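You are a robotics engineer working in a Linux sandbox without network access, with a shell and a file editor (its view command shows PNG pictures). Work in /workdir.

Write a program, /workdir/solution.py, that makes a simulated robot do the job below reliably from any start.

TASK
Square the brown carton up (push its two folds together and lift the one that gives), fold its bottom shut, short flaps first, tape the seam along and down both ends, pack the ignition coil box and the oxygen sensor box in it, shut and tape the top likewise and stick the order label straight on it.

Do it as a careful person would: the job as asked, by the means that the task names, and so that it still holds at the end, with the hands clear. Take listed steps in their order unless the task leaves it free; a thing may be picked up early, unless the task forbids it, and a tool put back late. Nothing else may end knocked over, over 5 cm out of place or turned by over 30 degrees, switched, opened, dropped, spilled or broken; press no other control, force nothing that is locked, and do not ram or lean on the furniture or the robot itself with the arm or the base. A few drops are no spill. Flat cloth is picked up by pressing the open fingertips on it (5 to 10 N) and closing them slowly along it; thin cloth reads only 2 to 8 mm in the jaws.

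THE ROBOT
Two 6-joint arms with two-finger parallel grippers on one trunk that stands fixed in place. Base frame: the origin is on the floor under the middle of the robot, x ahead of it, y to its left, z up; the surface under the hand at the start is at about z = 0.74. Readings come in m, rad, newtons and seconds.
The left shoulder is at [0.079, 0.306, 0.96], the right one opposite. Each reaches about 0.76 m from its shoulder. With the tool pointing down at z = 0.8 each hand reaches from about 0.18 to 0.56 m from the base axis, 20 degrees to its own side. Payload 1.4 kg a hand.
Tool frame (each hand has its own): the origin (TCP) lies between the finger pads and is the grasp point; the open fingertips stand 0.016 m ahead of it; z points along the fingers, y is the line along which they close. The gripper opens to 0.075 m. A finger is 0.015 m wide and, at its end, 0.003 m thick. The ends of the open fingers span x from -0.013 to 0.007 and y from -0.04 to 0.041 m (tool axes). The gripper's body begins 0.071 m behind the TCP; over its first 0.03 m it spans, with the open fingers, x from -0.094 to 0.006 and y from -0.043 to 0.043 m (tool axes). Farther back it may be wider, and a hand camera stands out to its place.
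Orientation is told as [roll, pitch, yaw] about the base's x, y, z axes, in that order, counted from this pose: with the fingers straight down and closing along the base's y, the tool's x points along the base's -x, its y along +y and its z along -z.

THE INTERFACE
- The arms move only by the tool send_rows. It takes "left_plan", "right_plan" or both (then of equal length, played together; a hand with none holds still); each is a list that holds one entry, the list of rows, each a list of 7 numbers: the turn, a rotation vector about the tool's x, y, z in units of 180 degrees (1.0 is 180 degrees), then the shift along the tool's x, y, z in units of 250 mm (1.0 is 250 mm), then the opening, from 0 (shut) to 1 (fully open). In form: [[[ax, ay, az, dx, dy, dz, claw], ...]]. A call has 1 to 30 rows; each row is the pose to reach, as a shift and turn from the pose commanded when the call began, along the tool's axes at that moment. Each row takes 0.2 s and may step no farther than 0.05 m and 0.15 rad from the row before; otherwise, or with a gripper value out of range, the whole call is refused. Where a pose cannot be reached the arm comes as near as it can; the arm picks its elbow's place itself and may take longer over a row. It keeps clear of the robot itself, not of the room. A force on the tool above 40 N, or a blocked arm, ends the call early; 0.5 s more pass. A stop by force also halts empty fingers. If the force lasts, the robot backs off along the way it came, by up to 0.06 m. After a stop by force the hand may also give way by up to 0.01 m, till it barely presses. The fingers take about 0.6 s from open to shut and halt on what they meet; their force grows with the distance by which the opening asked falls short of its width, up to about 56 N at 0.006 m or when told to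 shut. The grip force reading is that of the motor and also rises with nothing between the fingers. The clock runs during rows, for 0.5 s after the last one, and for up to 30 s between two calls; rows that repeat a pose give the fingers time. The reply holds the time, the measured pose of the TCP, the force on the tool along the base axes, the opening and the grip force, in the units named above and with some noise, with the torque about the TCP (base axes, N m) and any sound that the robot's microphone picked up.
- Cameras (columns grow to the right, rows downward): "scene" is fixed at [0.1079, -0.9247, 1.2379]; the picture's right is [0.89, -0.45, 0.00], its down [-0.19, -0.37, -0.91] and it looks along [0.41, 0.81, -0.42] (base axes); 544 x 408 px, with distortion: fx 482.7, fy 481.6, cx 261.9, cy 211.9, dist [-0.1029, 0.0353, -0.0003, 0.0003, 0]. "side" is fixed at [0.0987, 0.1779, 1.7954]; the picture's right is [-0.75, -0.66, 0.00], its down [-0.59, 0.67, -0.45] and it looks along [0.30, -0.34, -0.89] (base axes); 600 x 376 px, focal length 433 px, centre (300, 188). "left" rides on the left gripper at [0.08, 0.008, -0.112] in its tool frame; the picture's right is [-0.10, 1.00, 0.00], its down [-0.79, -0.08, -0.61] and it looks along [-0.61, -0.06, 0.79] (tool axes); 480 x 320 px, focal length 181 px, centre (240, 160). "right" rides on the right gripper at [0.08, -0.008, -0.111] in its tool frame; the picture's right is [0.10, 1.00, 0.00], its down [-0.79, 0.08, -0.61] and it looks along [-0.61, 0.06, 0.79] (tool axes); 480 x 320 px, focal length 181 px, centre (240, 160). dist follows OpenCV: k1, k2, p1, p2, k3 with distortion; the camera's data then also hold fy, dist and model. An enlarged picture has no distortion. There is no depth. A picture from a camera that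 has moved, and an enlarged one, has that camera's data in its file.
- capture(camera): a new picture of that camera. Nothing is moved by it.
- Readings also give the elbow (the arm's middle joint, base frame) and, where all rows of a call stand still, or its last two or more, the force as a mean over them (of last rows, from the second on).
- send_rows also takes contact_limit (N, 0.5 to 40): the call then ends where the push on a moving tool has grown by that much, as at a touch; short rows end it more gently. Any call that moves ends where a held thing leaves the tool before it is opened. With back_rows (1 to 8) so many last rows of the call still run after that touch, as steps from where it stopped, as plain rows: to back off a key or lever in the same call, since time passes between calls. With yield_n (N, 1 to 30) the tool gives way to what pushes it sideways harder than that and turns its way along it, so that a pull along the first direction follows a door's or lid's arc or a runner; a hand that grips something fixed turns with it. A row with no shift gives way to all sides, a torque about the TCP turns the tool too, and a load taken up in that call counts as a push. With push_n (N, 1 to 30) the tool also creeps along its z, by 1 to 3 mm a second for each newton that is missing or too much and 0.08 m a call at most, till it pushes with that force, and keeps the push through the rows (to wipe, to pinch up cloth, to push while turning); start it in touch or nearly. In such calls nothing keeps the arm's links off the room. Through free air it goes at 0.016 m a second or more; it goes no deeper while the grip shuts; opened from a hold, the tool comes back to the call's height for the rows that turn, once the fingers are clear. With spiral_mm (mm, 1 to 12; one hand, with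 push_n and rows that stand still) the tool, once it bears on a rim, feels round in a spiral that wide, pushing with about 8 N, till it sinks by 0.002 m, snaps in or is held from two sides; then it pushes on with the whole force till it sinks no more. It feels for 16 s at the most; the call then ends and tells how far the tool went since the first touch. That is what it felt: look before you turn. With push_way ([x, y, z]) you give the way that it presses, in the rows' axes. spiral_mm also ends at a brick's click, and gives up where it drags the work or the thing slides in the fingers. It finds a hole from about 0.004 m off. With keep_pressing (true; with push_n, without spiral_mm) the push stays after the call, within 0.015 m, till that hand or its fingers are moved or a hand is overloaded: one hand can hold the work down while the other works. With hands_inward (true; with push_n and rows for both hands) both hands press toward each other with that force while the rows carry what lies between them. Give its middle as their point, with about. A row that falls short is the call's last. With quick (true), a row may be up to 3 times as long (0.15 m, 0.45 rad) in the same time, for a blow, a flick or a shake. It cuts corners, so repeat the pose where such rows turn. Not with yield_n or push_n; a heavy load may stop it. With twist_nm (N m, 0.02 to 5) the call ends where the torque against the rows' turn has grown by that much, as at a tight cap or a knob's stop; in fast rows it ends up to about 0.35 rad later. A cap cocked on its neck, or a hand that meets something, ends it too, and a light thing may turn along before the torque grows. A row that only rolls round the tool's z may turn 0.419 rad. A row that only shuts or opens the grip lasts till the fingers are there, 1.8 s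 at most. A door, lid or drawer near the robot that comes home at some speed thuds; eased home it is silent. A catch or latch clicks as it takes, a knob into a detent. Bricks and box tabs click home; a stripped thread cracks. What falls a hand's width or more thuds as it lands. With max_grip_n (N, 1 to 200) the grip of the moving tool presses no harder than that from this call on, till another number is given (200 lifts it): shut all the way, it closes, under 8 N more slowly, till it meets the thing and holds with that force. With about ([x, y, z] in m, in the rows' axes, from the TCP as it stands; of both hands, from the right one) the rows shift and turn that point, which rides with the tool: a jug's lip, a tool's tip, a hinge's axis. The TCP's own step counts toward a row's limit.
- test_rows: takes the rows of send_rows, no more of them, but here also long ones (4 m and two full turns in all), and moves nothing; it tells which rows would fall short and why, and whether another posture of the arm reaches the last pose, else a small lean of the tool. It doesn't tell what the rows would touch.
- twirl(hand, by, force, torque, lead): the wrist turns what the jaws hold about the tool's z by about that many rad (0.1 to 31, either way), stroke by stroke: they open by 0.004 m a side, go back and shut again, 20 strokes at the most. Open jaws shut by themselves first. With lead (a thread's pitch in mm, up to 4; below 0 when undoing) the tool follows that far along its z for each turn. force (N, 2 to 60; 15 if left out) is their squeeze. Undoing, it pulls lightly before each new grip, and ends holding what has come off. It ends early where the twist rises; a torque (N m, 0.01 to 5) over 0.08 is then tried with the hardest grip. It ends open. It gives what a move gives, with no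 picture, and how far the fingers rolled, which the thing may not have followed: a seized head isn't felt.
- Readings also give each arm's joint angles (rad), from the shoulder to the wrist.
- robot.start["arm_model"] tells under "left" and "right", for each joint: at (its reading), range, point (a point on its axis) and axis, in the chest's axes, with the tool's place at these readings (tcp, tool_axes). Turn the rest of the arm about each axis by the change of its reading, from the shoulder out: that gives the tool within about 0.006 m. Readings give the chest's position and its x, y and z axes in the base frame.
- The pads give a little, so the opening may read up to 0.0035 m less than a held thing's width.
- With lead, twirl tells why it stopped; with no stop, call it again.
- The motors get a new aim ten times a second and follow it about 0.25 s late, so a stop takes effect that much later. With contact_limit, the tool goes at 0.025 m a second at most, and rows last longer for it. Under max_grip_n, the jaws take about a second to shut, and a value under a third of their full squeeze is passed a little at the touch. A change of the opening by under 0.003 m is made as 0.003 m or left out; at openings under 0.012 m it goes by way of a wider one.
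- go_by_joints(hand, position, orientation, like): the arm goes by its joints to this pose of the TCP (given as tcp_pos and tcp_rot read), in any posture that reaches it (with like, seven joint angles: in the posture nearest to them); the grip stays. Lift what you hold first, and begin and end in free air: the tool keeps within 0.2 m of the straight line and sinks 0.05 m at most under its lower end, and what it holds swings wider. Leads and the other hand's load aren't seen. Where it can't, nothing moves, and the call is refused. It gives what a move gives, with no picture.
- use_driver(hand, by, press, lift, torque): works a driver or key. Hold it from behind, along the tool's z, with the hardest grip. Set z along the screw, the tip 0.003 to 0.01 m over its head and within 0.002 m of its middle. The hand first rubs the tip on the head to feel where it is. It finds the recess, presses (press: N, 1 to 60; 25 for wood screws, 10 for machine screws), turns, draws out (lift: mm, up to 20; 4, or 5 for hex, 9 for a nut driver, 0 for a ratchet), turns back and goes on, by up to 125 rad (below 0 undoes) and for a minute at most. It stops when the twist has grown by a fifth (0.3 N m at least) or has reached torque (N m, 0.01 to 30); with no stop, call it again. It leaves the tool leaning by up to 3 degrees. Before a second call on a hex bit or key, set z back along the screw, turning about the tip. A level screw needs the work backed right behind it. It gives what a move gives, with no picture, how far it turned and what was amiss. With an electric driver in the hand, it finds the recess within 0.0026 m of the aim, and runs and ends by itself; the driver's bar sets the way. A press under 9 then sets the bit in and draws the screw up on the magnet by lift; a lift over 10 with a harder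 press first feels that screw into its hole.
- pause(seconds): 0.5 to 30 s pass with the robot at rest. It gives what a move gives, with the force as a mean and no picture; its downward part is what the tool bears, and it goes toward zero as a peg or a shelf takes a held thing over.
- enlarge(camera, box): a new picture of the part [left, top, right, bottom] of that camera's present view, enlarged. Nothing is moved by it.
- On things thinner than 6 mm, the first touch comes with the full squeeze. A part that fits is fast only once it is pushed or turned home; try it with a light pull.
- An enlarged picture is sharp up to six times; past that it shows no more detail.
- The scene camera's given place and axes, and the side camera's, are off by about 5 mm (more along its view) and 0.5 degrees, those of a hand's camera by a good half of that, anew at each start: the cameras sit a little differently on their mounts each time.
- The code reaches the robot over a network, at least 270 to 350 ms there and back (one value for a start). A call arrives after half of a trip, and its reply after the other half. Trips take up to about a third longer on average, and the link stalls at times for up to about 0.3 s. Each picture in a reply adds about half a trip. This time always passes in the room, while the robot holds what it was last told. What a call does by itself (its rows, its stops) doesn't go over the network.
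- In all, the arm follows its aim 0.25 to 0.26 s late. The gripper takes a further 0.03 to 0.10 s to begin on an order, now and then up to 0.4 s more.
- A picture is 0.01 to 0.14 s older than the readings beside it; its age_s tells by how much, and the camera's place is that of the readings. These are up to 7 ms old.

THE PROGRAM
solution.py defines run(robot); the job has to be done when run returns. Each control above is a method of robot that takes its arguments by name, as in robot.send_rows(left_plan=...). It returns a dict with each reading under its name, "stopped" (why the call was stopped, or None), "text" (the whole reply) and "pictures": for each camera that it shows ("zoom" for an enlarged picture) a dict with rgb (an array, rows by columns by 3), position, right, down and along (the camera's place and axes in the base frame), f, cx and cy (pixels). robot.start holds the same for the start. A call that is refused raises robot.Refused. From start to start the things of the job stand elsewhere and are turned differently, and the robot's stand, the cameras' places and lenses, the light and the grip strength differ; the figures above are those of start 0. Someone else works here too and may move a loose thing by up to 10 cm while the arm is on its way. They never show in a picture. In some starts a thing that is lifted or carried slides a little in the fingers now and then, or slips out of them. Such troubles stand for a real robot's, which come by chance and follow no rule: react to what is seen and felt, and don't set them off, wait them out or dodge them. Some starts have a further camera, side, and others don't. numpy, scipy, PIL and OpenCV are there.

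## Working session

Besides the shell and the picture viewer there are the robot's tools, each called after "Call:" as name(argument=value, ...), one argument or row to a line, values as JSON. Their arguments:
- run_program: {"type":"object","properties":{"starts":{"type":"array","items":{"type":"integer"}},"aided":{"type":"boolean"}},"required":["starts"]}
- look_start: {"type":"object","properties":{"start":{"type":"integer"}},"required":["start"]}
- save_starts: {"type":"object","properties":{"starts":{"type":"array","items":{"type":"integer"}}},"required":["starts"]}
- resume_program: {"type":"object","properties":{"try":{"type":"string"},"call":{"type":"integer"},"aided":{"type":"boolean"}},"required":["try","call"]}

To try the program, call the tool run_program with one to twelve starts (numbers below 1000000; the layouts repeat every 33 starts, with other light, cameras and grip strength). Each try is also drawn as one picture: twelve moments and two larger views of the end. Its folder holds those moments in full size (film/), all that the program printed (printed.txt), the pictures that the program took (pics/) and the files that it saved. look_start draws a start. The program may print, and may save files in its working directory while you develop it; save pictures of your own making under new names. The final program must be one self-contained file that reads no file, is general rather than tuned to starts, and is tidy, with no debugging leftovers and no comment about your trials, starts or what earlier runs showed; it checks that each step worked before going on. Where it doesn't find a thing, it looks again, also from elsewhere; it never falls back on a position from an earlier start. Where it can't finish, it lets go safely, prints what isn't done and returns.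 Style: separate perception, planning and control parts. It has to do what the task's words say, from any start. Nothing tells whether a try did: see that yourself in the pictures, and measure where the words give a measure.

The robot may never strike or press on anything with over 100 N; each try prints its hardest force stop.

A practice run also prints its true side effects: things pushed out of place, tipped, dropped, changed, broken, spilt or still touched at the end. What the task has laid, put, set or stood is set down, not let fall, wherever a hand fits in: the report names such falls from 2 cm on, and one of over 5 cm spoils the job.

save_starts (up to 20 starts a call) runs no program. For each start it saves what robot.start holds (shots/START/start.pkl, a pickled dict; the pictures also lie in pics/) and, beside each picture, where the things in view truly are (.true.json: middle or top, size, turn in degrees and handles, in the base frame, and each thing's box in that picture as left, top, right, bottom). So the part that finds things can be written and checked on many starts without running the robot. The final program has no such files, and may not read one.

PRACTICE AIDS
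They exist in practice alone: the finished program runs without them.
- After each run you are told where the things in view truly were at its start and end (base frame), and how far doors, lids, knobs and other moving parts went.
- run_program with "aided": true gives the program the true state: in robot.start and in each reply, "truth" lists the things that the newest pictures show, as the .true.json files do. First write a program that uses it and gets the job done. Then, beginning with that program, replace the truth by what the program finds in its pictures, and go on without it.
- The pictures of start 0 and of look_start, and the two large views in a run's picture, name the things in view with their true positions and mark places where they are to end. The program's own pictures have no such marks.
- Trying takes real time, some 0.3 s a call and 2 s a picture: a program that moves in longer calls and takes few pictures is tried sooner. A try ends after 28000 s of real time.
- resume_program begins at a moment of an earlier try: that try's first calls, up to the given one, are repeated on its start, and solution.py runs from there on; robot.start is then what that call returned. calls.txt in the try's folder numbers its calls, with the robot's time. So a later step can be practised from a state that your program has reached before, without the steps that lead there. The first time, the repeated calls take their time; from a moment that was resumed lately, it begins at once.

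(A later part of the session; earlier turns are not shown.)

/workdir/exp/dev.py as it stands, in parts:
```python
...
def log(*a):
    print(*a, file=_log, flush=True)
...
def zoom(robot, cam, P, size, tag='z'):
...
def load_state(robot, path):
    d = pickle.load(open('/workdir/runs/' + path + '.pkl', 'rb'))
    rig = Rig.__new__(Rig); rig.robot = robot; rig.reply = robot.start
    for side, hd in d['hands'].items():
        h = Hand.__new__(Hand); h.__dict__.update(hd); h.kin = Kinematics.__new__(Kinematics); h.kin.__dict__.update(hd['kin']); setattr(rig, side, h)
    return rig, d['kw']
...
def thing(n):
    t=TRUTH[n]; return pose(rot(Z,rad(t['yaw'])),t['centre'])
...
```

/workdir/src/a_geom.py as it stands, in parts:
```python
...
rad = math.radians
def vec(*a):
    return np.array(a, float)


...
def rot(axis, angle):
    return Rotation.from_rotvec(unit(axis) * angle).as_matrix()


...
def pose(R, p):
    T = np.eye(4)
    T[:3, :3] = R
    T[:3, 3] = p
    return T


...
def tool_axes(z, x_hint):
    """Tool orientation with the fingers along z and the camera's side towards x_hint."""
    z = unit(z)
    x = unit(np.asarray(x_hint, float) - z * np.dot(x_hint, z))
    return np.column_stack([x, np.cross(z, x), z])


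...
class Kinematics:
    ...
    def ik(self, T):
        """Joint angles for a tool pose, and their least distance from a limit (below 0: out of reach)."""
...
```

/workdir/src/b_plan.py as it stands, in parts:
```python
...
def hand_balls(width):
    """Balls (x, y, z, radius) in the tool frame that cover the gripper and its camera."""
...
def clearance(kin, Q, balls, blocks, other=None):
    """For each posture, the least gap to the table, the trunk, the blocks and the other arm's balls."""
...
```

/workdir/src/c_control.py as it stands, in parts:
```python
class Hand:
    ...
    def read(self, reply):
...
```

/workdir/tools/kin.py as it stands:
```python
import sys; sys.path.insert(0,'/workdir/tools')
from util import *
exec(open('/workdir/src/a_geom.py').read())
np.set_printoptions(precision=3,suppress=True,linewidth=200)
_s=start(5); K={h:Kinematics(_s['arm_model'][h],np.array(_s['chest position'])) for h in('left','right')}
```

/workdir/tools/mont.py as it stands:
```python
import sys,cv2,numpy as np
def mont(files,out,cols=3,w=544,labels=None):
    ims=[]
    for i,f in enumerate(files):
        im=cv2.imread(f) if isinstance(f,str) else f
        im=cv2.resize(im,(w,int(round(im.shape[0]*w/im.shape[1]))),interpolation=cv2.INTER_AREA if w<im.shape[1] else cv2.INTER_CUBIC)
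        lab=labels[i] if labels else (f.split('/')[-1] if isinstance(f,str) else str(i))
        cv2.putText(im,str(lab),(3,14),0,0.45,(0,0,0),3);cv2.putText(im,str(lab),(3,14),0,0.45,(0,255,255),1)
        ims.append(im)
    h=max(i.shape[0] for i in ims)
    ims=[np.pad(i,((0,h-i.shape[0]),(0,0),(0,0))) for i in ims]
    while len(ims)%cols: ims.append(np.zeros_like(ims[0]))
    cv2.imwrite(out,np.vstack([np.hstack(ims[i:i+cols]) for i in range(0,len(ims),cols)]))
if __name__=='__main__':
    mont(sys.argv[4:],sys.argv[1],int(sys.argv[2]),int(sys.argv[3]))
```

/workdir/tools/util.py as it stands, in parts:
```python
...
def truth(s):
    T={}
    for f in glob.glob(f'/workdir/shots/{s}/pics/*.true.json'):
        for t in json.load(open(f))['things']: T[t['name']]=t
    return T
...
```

View /workdir/view/a.png

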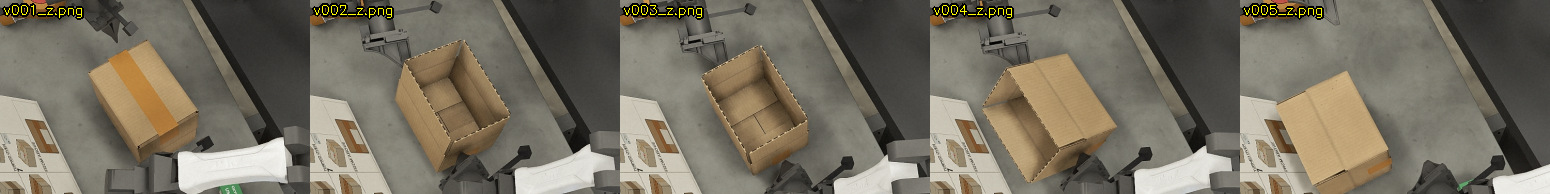

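```bash
cd /workdir
python3 -c "
import sys; sys.path.insert(0,'tools')
from util import *
T=truth(13)
for n in ('order label','label feeder','ignition coil box'): print(T[n])
"; grep -h "" runs/049_start13/calls.txt | sed -n '126,140p'; cat > exp/e22.py <<'E'
def run(robot):
    global robot_; robot_=robot
    rig,kw=load_state(robot,'048_start13/turned'); L,R=rig.left,rig.right
    zoom(robot,'side',(.40,.24,.8),0.25); zoom(robot,'scene',(.40,.24,.8),0.25)
    F=thing('order label'); ey=F[:3,1]; log(F)
    L.claw=1
    for d,z,p in ((.11,.06,40),(.09,.0,25)):
        o=tool_axes(ey*math.cos(rad(p))-Z*math.sin(rad(p)),-F[:3,0]*1)
        T=pose(o,F[:3,3]-ey*d+Z*z)
        log(L.kin.ik(T))
E
python3 - <<'E'
import sys; sys.path.insert(0,'/workdir/tools')
from kin import *
exec(open('/workdir/src/b_plan.py').read())
TIP=vec(.002,0,.016)
for s in range(33):
    T=truth(s)
    if 'order label' not in T: continue
    t=T['order label']; F=pose(rot(Z,rad(t['yaw'])),t['centre']); ey=F[:3,1]; out=''
    for p in (0,10,20,30,40):
        best=[]
        for sg in (1,-1):
            o=tool_axes(ey*math.cos(rad(p))-Z*math.sin(rad(p)),sg*F[:3,0]); Q=[K['left'].ik(pose(o,F[:3,3]-ey*d-o@TIP)) for d in (.03,.08)]
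            best.append((round(min(m for q,m in Q),2),int(1000*clearance(K['left'],np.array([q for q,m in Q]),hand_balls(.02),[]).min())))
        out+=' %d:%s'%(p,max(best))
    print(s,t['centre'][:2],t['yaw'],out)
E
```

```text
{'name': 'order label', 'centre': [0.425, 0.237, 0.815], 'size': [0.064, 0.1, 0.0], 'yaw': -83.0, 'tilt': 0, 'foot_top_z': [0.814, 0.816], 'box': [260, 117, 293, 164]}
{'name': 'label feeder', 'centre': [0.458, 0.241, 0.777], 'size': [0.12, 0.118, 0.075], 'yaw': -83.0, 'tilt': 0, 'foot_top_z': [0.74, 0.815], 'box': [245, 115, 306, 178]}
{'name': 'ignition coil box', 'centre': [0.535, 0.071, 0.762], 'size': [0.15, 0.052, 0.045], 'yaw': -91.0, 'tilt': 0, 'foot_top_z': [0.74, 0.785], 'box': [179, 158, 238, 187]}
126 425.4 s capture
127 425.9 s enlarge
128 430.4 s send_rows
129 432.7 s send_rows
130 434.5 s send_rows
131 436.1 s send_rows
132 437.6 s send_rows
133 438.8 s send_rows
134 440.4 s send_rows
135 442.0 s send_rows
136 442.3 s enlarge
137 446.5 s send_rows
138 446.8 s enlarge
139 449.4 s send_rows
140 451.3 s send_rows
0 [0.647, 0.011] -74.0  0:(0.39, 28) 10:(0.43, 45) 20:(0.53, 57) 30:(0.65, 61) 40:(-0.18, 63)
1 [0.682, 0.136] -83.0  0:(0.12, 28) 10:(0.44, 45) 20:(0.73, 57) 30:(0.82, 61) 40:(0.89, 63)
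2 [0.686, 0.059] -113.0  0:(0.02, 28) 10:(0.29, 45) 20:(0.54, 57) 30:(0.56, 61) 40:(0.58, 63)
3 [0.514, 0.231] -89.0  0:(-0.77, -25) 10:(-0.43, -20) 20:(0.02, 16) 30:(0.33, 60) 40:(0.43, 63)
4 [0.607, 0.27] -64.0  0:(-0.1, 28) 10:(0.32, 45) 20:(0.67, 57) 30:(0.78, 61) 40:(0.9, 63)
5 [0.619, 0.161] -76.0  0:(-0.03, 28) 10:(0.36, 45) 20:(0.72, 57) 30:(0.82, 61) 40:(0.93, 63)
6 [0.618, 0.226] -94.0  0:(-0.38, 29) 10:(-0.08, 45) 20:(0.28, 57) 30:(0.6, 61) 40:(0.62, 63)
7 [0.527, 0.134] -93.0  0:(-0.49, -5) 10:(-0.13, 0) 20:(0.29, 31) 30:(0.56, 61) 40:(0.67, 63)
8 [0.621, 0.02] -131.0  0:(-0.03, 28) 10:(0.27, 45) 20:(0.61, 57) 30:(0.73, 61) 40:(0.78, 63)
9 [0.607, 0.011] -60.0  0:(0.1, 28) 10:(0.01, 45) 20:(-0.57, 54) 30:(-0.72, 61) 40:(-0.74, 63)
10 [0.48, 0.223] -80.0  0:(-0.71, -37) 10:(-0.25, -28) 20:(0.26, 18) 30:(0.38, 57) 40:(0.47, 63)
11 [0.49, 0.258] -81.0  0:(-0.81, -36) 10:(-0.42, -30) 20:(0.07, 14) 30:(0.3, 58) 40:(0.4, 63)
12 [0.441, 0.274] -61.0  0:(-0.6, -30) 10:(0.08, -1) 20:(0.4, 23) 30:(0.52, 38) 40:(0.58, 59)
13 [0.425, 0.237] -83.0  0:(-1.05, -86) 10:(-0.58, -36) 20:(0.02, -15) 30:(0.13, 15) 40:(0.23, 47)
14 [0.606, 0.229] -90.0  0:(-0.39, 29) 10:(-0.08, 45) 20:(0.29, 57) 30:(0.65, 61) 40:(0.69, 63)
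15 [0.624, 0.151] -68.0  0:(0.14, 28) 10:(0.48, 45) 20:(0.57, 57) 30:(0.69, 61) 40:(0.83, 63)
16 [0.669, 0.137] -66.0  0:(0.35, 28) 10:(0.47, 45) 20:(0.56, 57) 30:(0.68, 61) 40:(0.82, 63)
17 [0.657, 0.19] -111.0  0:(-0.14, 28) 10:(0.15, 45) 20:(0.5, 57) 30:(0.68, 61) 40:(0.72, 63)
18 [0.474, 0.268] -71.0  0:(-0.69, -29) 10:(-0.17, -18) 20:(0.34, 27) 30:(0.4, 61) 40:(0.49, 63)
19 [0.626, 0.107] -65.0  0:(0.31, 28) 10:(0.36, 45) 20:(0.47, 57) 30:(0.61, 61) 40:(0.77, 63)
20 [0.48, 0.297] -81.0  0:(-0.98, -52) 10:(-0.64, -38) 20:(-0.15, 7) 30:(0.18, 50) 40:(0.28, 63)
21 [0.579, 0.111] -135.0  0:(-0.15, 29) 10:(0.23, 45) 20:(0.63, 57) 30:(0.85, 61) 40:(0.97, 63)
22 [0.597, 0.169] -124.0  0:(-0.22, 28) 10:(0.13, 45) 20:(0.52, 57) 30:(0.83, 61) 40:(0.9, 63)
23 [0.637, 0.138] -76.0  0:(0.08, 29) 10:(0.47, 45) 20:(0.7, 57) 30:(0.8, 61) 40:(0.92, 63)
24 [0.589, 0.087] -92.0  0:(-0.16, 28) 10:(0.18, 45) 20:(0.56, 57) 30:(0.82, 61) 40:(0.89, 63)
25 [0.554, 0.071] -126.0  0:(-0.37, 28) 10:(-0.05, 45) 20:(0.32, 57) 30:(0.69, 61) 40:(0.75, 63)
26 [0.659, 0.147] -85.0  0:(-0.0, 28) 10:(0.32, 45) 20:(0.67, 57) 30:(0.8, 61) 40:(0.86, 63)
27 [0.451, 0.217] -96.0  0:(-1.17, -86) 10:(-0.87, -39) 20:(-0.38, -6) 30:(0.06, 23) 40:(0.16, 55)
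28 [0.632, 0.299] -103.0  0:(-0.25, 28) 10:(0.07, 45) 20:(0.43, 57) 30:(0.72, 61) 40:(0.77, 63)
29 [0.459, 0.135] -99.0  0:(-0.83, -67) 10:(-0.46, -37) 20:(0.03, 0) 30:(0.28, 28) 40:(0.38, 60)
30 [0.517, 0.167] -106.0  0:(-0.81, -27) 10:(-0.51, -7) 20:(-0.08, 11) 30:(0.3, 61) 40:(0.41, 63)
31 [0.524, 0.162] -62.0  0:(-0.05, 28) 10:(0.24, 45) 20:(0.38, 57) 30:(0.55, 61) 40:(0.72, 63)
32 [0.592, 0.268] -114.0  0:(-0.29, 28) 10:(0.08, 45) 20:(0.48, 57) 30:(0.78, 61) 40:(0.89, 63)
```

```bash
cd /workdir && ls -la src exp tools && wc -l src/*.py exp/dev.py
```

```text
exp:
total 112
drwxr-xr-x  2 agent agent  4096 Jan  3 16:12 .
drwxr-xr-x 11 agent agent  4096 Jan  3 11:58 ..
-rw-r--r--  1 agent agent 13831 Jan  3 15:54 dev.py
-rw-r--r--  1 agent agent  1324 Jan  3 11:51 e1.py
-rw-r--r--  1 agent agent  1533 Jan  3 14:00 e10.py
-rw-r--r--  1 agent agent  1338 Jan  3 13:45 e11.py
-rw-r--r--  1 agent agent  1939 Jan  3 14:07 e12.py
-rw-r--r--  1 agent agent  2099 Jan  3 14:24 e13.py
-rw-r--r--  1 agent agent  2760 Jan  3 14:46 e14.py
-rw-r--r--  1 agent agent  1489 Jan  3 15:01 e15.py
-rw-r--r--  1 agent agent  1270 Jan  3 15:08 e16.py
-rw-r--r--  1 agent agent  1306 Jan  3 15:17 e17.py
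-rw-r--r--  1 agent agent  1607 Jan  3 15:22 e18.py
-rw-r--r--  1 agent agent   782 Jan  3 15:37 e19.py
-rw-r--r--  1 agent agent  1769 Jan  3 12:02 e2.py
-rw-r--r--  1 agent agent   483 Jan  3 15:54 e20.py
-rw-r--r--  1 agent agent  1467 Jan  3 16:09 e21.py
-rw-r--r--  1 agent agent   438 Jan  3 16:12 e22.py
-rw-r--r--  1 agent agent  1387 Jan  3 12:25 e3.py
-rw-r--r--  1 agent agent  1782 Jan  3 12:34 e4.py
-rw-r--r--  1 agent agent  1239 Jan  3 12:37 e5.py
-rw-r--r--  1 agent agent  1783 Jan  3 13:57 e6.py
-rw-r--r--  1 agent agent   597 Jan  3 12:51 e7.py
-rw-r--r--  1 agent agent   367 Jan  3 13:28 e8.py
-rw-r--r--  1 agent agent  1650 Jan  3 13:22 e9.py

src:
total 36
drwxr-xr-x  2 agent agent 4096 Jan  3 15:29 .
drwxr-xr-x 11 agent agent 4096 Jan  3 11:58 ..
-rw-r--r--  1 agent agent 5957 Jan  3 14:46 a_geom.py
-rw-r--r--  1 agent agent 3557 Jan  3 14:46 b_plan.py
-rw-r--r--  1 agent agent 5087 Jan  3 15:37 c_control.py
-rw-r--r--  1 agent agent 7485 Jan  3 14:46 d_job.py

tools:
total 52
drwxr-xr-x  2 agent agent 4096 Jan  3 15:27 .
drwxr-xr-x 11 agent agent 4096 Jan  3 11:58 ..
-rwxr-xr-x  1 agent agent  108 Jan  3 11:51 build.sh
-rw-r--r--  1 agent agent 2950 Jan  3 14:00 dry.py
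-rw-r--r--  1 agent agent 1517 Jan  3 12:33 gunsearch.py
-rw-r--r--  1 agent agent 2424 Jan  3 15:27 holdsearch.py
-rw-r--r--  1 agent agent  278 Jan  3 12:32 kin.py
-rwxr-xr-x  1 agent agent  181 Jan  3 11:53 last.sh
-rw-r--r--  1 agent agent  743 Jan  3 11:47 lay.py
-rw-r--r--  1 agent agent  870 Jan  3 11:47 mont.py
-rw-r--r--  1 agent agent 1684 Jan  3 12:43 pinchsearch.py
-rw-r--r--  1 agent agent  731 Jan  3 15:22 plan_view.py
-rw-r--r--  1 agent agent 1356 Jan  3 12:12 util.py
  159 src/a_geom.py
   71 src/b_plan.py
  111 src/c_control.py
  146 src/d_job.py
  239 exp/dev.py
  726 total
```

```bash
cd /workdir && cat src/a_geom.py src/b_plan.py
```

```text
import math
import numpy as np
import cv2
from scipy.spatial.transform import Rotation
from scipy.optimize import least_squares
from scipy.spatial.distance import cdist

DOWN = np.diag([-1.0, 1.0, -1.0])
X, Y, Z = np.eye(3)
rad = math.radians


def vec(*a):
    return np.array(a, float)


def unit(v):
    v = np.asarray(v, float)
    return v / np.linalg.norm(v)


def rot(axis, angle):
    return Rotation.from_rotvec(unit(axis) * angle).as_matrix()


def rotvec(R):
    return Rotation.from_matrix(R).as_rotvec()


def from_rotvec(v):
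    return Rotation.from_rotvec(v).as_matrix()


def wrap(a, period=2 * math.pi):
    return (a + period / 2) % period - period / 2


def pose(R, p):
    T = np.eye(4)
    T[:3, :3] = R
    T[:3, 3] = p
    return T


def inv(T):
    return pose(T[:3, :3].T, -T[:3, :3].T @ T[:3, 3])


def apply(T, P):
    return np.asarray(P, float) @ T[:3, :3].T + T[:3, 3]


def shifted(T, d):
    return pose(T[:3, :3], T[:3, 3] + np.asarray(d, float))


def blend(A, B, s):
    R = A[:3, :3] @ from_rotvec(s * rotvec(A[:3, :3].T @ B[:3, :3]))
    return pose(R, A[:3, 3] * (1 - s) + B[:3, 3] * s)


def gap(A, B):
    return (np.linalg.norm(A[:3, 3] - B[:3, 3]),
            np.linalg.norm(rotvec(A[:3, :3].T @ B[:3, :3])))


def tool_axes(z, x_hint):
    """Tool orientation with the fingers along z and the camera's side towards x_hint."""
    z = unit(z)
    x = unit(np.asarray(x_hint, float) - z * np.dot(x_hint, z))
    return np.column_stack([x, np.cross(z, x), z])


def from_rpy(rpy):
    return Rotation.from_euler('xyz', rpy).as_matrix() @ DOWN


def to_rpy(R):
    return Rotation.from_matrix(R @ DOWN.T).as_euler('xyz')


class Kinematics:
    """Closed-form kinematics of one arm; its measures come from the robot's own arm model."""
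    USED = [0, 1, 3, 4, 5, 6]

    def __init__(self, model, chest):
        at = np.array(model['at'])[self.USED]
        point = np.array(model['point'])[self.USED] + chest
        self.range = np.array(model['range'])[self.USED]
        self.mirror = float(np.sign(model['axis'][0][2]))
        self.base = vec(point[0][0], point[0][1], point[1][2])
        self.offset = np.linalg.norm((point[1] - point[0])[:2])
        self.upper = np.linalg.norm(point[2] - point[1])
        self.fore = np.linalg.norm(point[3] - point[2])
        plane = rot(Z, self.mirror * at[0])
        fore = plane.T @ (point[3] - point[2])
        self.fore_angle = math.atan2(fore[0], fore[2]) - at[1] - at[2]
        pitch = at[1] + at[2] + at[3]
        link = plane @ vec(math.sin(pitch), 0, math.cos(pitch))
        self.link = float(np.dot(point[4] - point[3], link))
        centre = point[3] + link * self.link
        self.tool = np.array(model['tool_axes']) @ (np.array(model['tcp']) + chest - centre)

    def chain(self, q):
        """Shoulder, elbow, wrist and wrist centre, the tool's axes and the TCP, for one posture or many."""
        q = np.asarray(q)
        yaw, pitch = self.mirror * q[..., 0], q[..., 1:4].sum(-1)
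        out = np.stack([np.cos(yaw), np.sin(yaw), 0 * yaw], -1)
        points = [self.base + out * self.offset]
        for length, a in ((self.upper, q[..., 1]), (self.fore, q[..., 1] + q[..., 2] + self.fore_angle), (self.link, pitch)):
            points.append(points[-1] + length * (out * np.sin(a)[..., None] + Z * np.cos(a)[..., None]))
        wrist = Rotation.from_euler('ZYX', np.stack([yaw, pitch - math.pi, self.mirror * (math.pi / 2 - q[..., 4])], -1))
        R = wrist.as_matrix() @ DOWN @ Rotation.from_rotvec(self.mirror * q[..., 5:6] * Z).as_matrix()
        return points, R, points[-1] + R @ self.tool

    def fk(self, q):
        return pose(*self.chain(q)[1:])

    def ik(self, T):
        """Joint angles for a tool pose, and their least distance from a limit (below 0: out of reach)."""
        R = T[:3, :3]
        w = T[:3, 3] - R @ self.tool - self.base
        yaw = math.atan2(w[1], w[0])
        c, s = math.cos(yaw), math.sin(yaw)
        M = np.array([[c, s, 0], [-s, c, 0], [0, 0, 1]]) @ R
        zx, zy, zz = M[:, 2]
        bend = math.asin(max(-1, min(1, zy)))
        pitch = math.atan2(zx, zz) % (2 * math.pi)
        x0 = vec(math.cos(pitch), 0, -math.sin(pitch))
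        roll = math.atan2(-np.dot(x0, M[:, 1]), np.dot(x0, M[:, 0]))
        r = math.hypot(w[0], w[1]) - self.offset - self.link * math.sin(pitch)
        h = w[2] - self.link * math.cos(pitch)
        d = math.hypot(r, h)
        cosine = (d * d - self.upper ** 2 - self.fore ** 2) / (2 * self.upper * self.fore)
        elbow = math.acos(max(-1, min(1, cosine)))
        shoulder = math.atan2(r, h) - math.atan2(self.fore * math.sin(elbow), self.upper + self.fore * math.cos(elbow))
        q = vec(self.mirror * yaw, shoulder, elbow - self.fore_angle, 0, math.pi / 2 - self.mirror * bend, self.mirror * roll)
        q[3] = wrap(pitch - q[1] - q[2])
        margin = min(np.min(q - self.range[:, 0]), np.min(self.range[:, 1] - q))
        if cosine > 0.95:
            margin = min(margin, 5 * (0.99 - cosine))
        return q, float(margin)

    def jacobian(self, q):
        """Rows: the TCP's shift and turn for a small turn of each joint."""
        points, R, tcp = self.chain(q)
        plane = rot(Z, self.mirror * q[0])
        bend_axis = -self.mirror * plane @ rot(Y, q[1] + q[2] + q[3] - math.pi) @ X
        axes = [self.mirror * Z, plane[:, 1], plane[:, 1], plane[:, 1], bend_axis, self.mirror * R[:, 2]]
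        pivots = [self.base, *points, points[3]]
        return np.array([np.r_[np.cross(a, tcp - p), a] for a, p in zip(axes, pivots)]).T

    STIFFNESS = vec(80, 80, 80, 10, 10, 10)

    def loaded(self, T, *loads):
        """The pose to command so that the soft arm stands at T while it exerts these (force, point) loads."""
        q = self.ik(T)[0]
        wrench = sum((np.r_[f, np.cross(np.asarray(p) - T[:3, 3], f)] for f, p in loads), np.zeros(6))
        return self.fk(q + self.jacobian(q).T @ wrench / self.STIFFNESS)


TABLE = 0.74


class Block:
    """A box that the arms have to keep clear of."""

    def __init__(self, T, low, high):
        low, high = vec(*low), vec(*high)
        self.T, self.half = pose(T[:3, :3], apply(T, (low + high) / 2)), (high - low) / 2

    def distance(self, P):
        d = np.abs((P - self.T[:3, 3]) @ self.T[:3, :3]) - self.half
        return np.linalg.norm(np.maximum(d, 0), axis=-1) + np.minimum(d.max(-1), 0)


TRUNK = [Block(np.eye(4), (-0.3, -0.43, 0), (0.17, 0.43, 0.856)), Block(np.eye(4), (-0.1, -0.05, 0), (0, 0.05, 2))]


def hand_balls(width):
    """Balls (x, y, z, radius) in the tool frame that cover the gripper and its camera."""
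    finger = [(0.002, 0.001, 0.011, 0.006), (-0.006, 0.003, -0.004, 0.011), (-0.01, 0.007, -0.025, 0.016),
              (-0.03, 0.006, -0.025, 0.012), (-0.012, 0.01, -0.05, 0.018), (-0.048, 0.01, -0.048, 0.015),
              (-0.083, 0.01, -0.06, 0.015)]
    balls = [(x, s * (y + width / 2), z, r) for x, y, z, r in finger for s in (1, -1)]
    balls += [(x, y, -0.076, 0.016) for x in (-0.008, -0.044, -0.08) for y in (-0.03, 0.03)]
    balls += [(-0.044, 0, -0.11, 0.033), (-0.044, 0, -0.166, 0.04), (0.01, 0, -0.123, 0.012), (0.045, 0, -0.123, 0.012),
              (0.085, 0, -0.123, 0.024)]
    return np.array(balls)


def arm_balls(kin, Q, balls):
    """Centres (postures x balls x 3) and radii of the balls that cover an arm and what it carries."""
    (shoulder, elbow, wrist, centre), R, tcp = kin.chain(Q)
    across = np.cross(Z, (shoulder - kin.base) / kin.offset)
    motor = np.cross(across, (wrist - centre) / kin.link)
    links = [elbow + (wrist - elbow) * s for s in (0, 0.25, 0.5, 0.75, 1)] + [(shoulder + elbow) / 2, centre + motor * 0.064]
    centres = np.concatenate([np.stack(links, 1), np.einsum('nij,mj->nmi', R, balls[:, :3]) + tcp[:, None]], 1)
    return centres, np.r_[0.055, 0.04, 0.04, 0.04, 0.045, 0.045, 0.035, balls[:, 3]]


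def clearance(kin, Q, balls, blocks, other=None):
    """For each posture, the least gap to the table, the trunk, the blocks and the other arm's balls."""
    P, r = arm_balls(kin, np.atleast_2d(Q), balls)
    gaps = [P[..., 2] - TABLE] + [b.distance(P) for b in TRUNK + list(blocks)]
    if other is not None:
        gaps.append((cdist(P.reshape(-1, 3), other[0][0]) - other[1]).min(1).reshape(P.shape[:2]))
    return (np.min(gaps, 0) - r).min(1)


def route(kin, q0, q1, room, margin=0.035):
    """A short, smooth way between two postures that keeps the margin where it can; room(Q) gives the gaps."""
    s = np.linspace(0, 1, 25)[:, None]
    line = q0 + (q1 - q0) * s
    ends = room(line[[0, -1]])
    want = np.minimum(margin, np.minimum(ends[0] + 0.15 * s, ends[1] + 0.15 * (1 - s)))[:, 0]
    if np.all(room(line) >= want - 0.003):
        return line
    low, high = np.minimum(kin.range[:, 0] + 0.06, line.min(0)), np.maximum(kin.range[:, 1] - 0.06, line.max(0))
    low[2] = min(0.75, line[:, 2].min())
    bumps = np.sin(math.pi * s * (1, 2, 3)) / (1, 2, 3)
    rng, best = np.random.default_rng(0), np.zeros((3, 6))
    for spread in (0.4, 0.3, 0.2, 0.15, 0.1, 0.07, 0.05):
        bends = best + rng.normal(size=(70, 3, 6)) * spread * rng.uniform(0, 1.5, (70, 1, 1))
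        bends[0] = best
        Q = np.clip(line + bumps @ bends, low, high)
        short = np.maximum(0, want - room(Q.reshape(-1, 6)).reshape(len(Q), -1))
        cost = np.linalg.norm(np.diff(Q, axis=1), axis=2).sum(1) + 20 * short.sum(1) + 150 * short.max(1)
        best, way = bends[cost.argmin()], Q[cost.argmin()]
    return way
```

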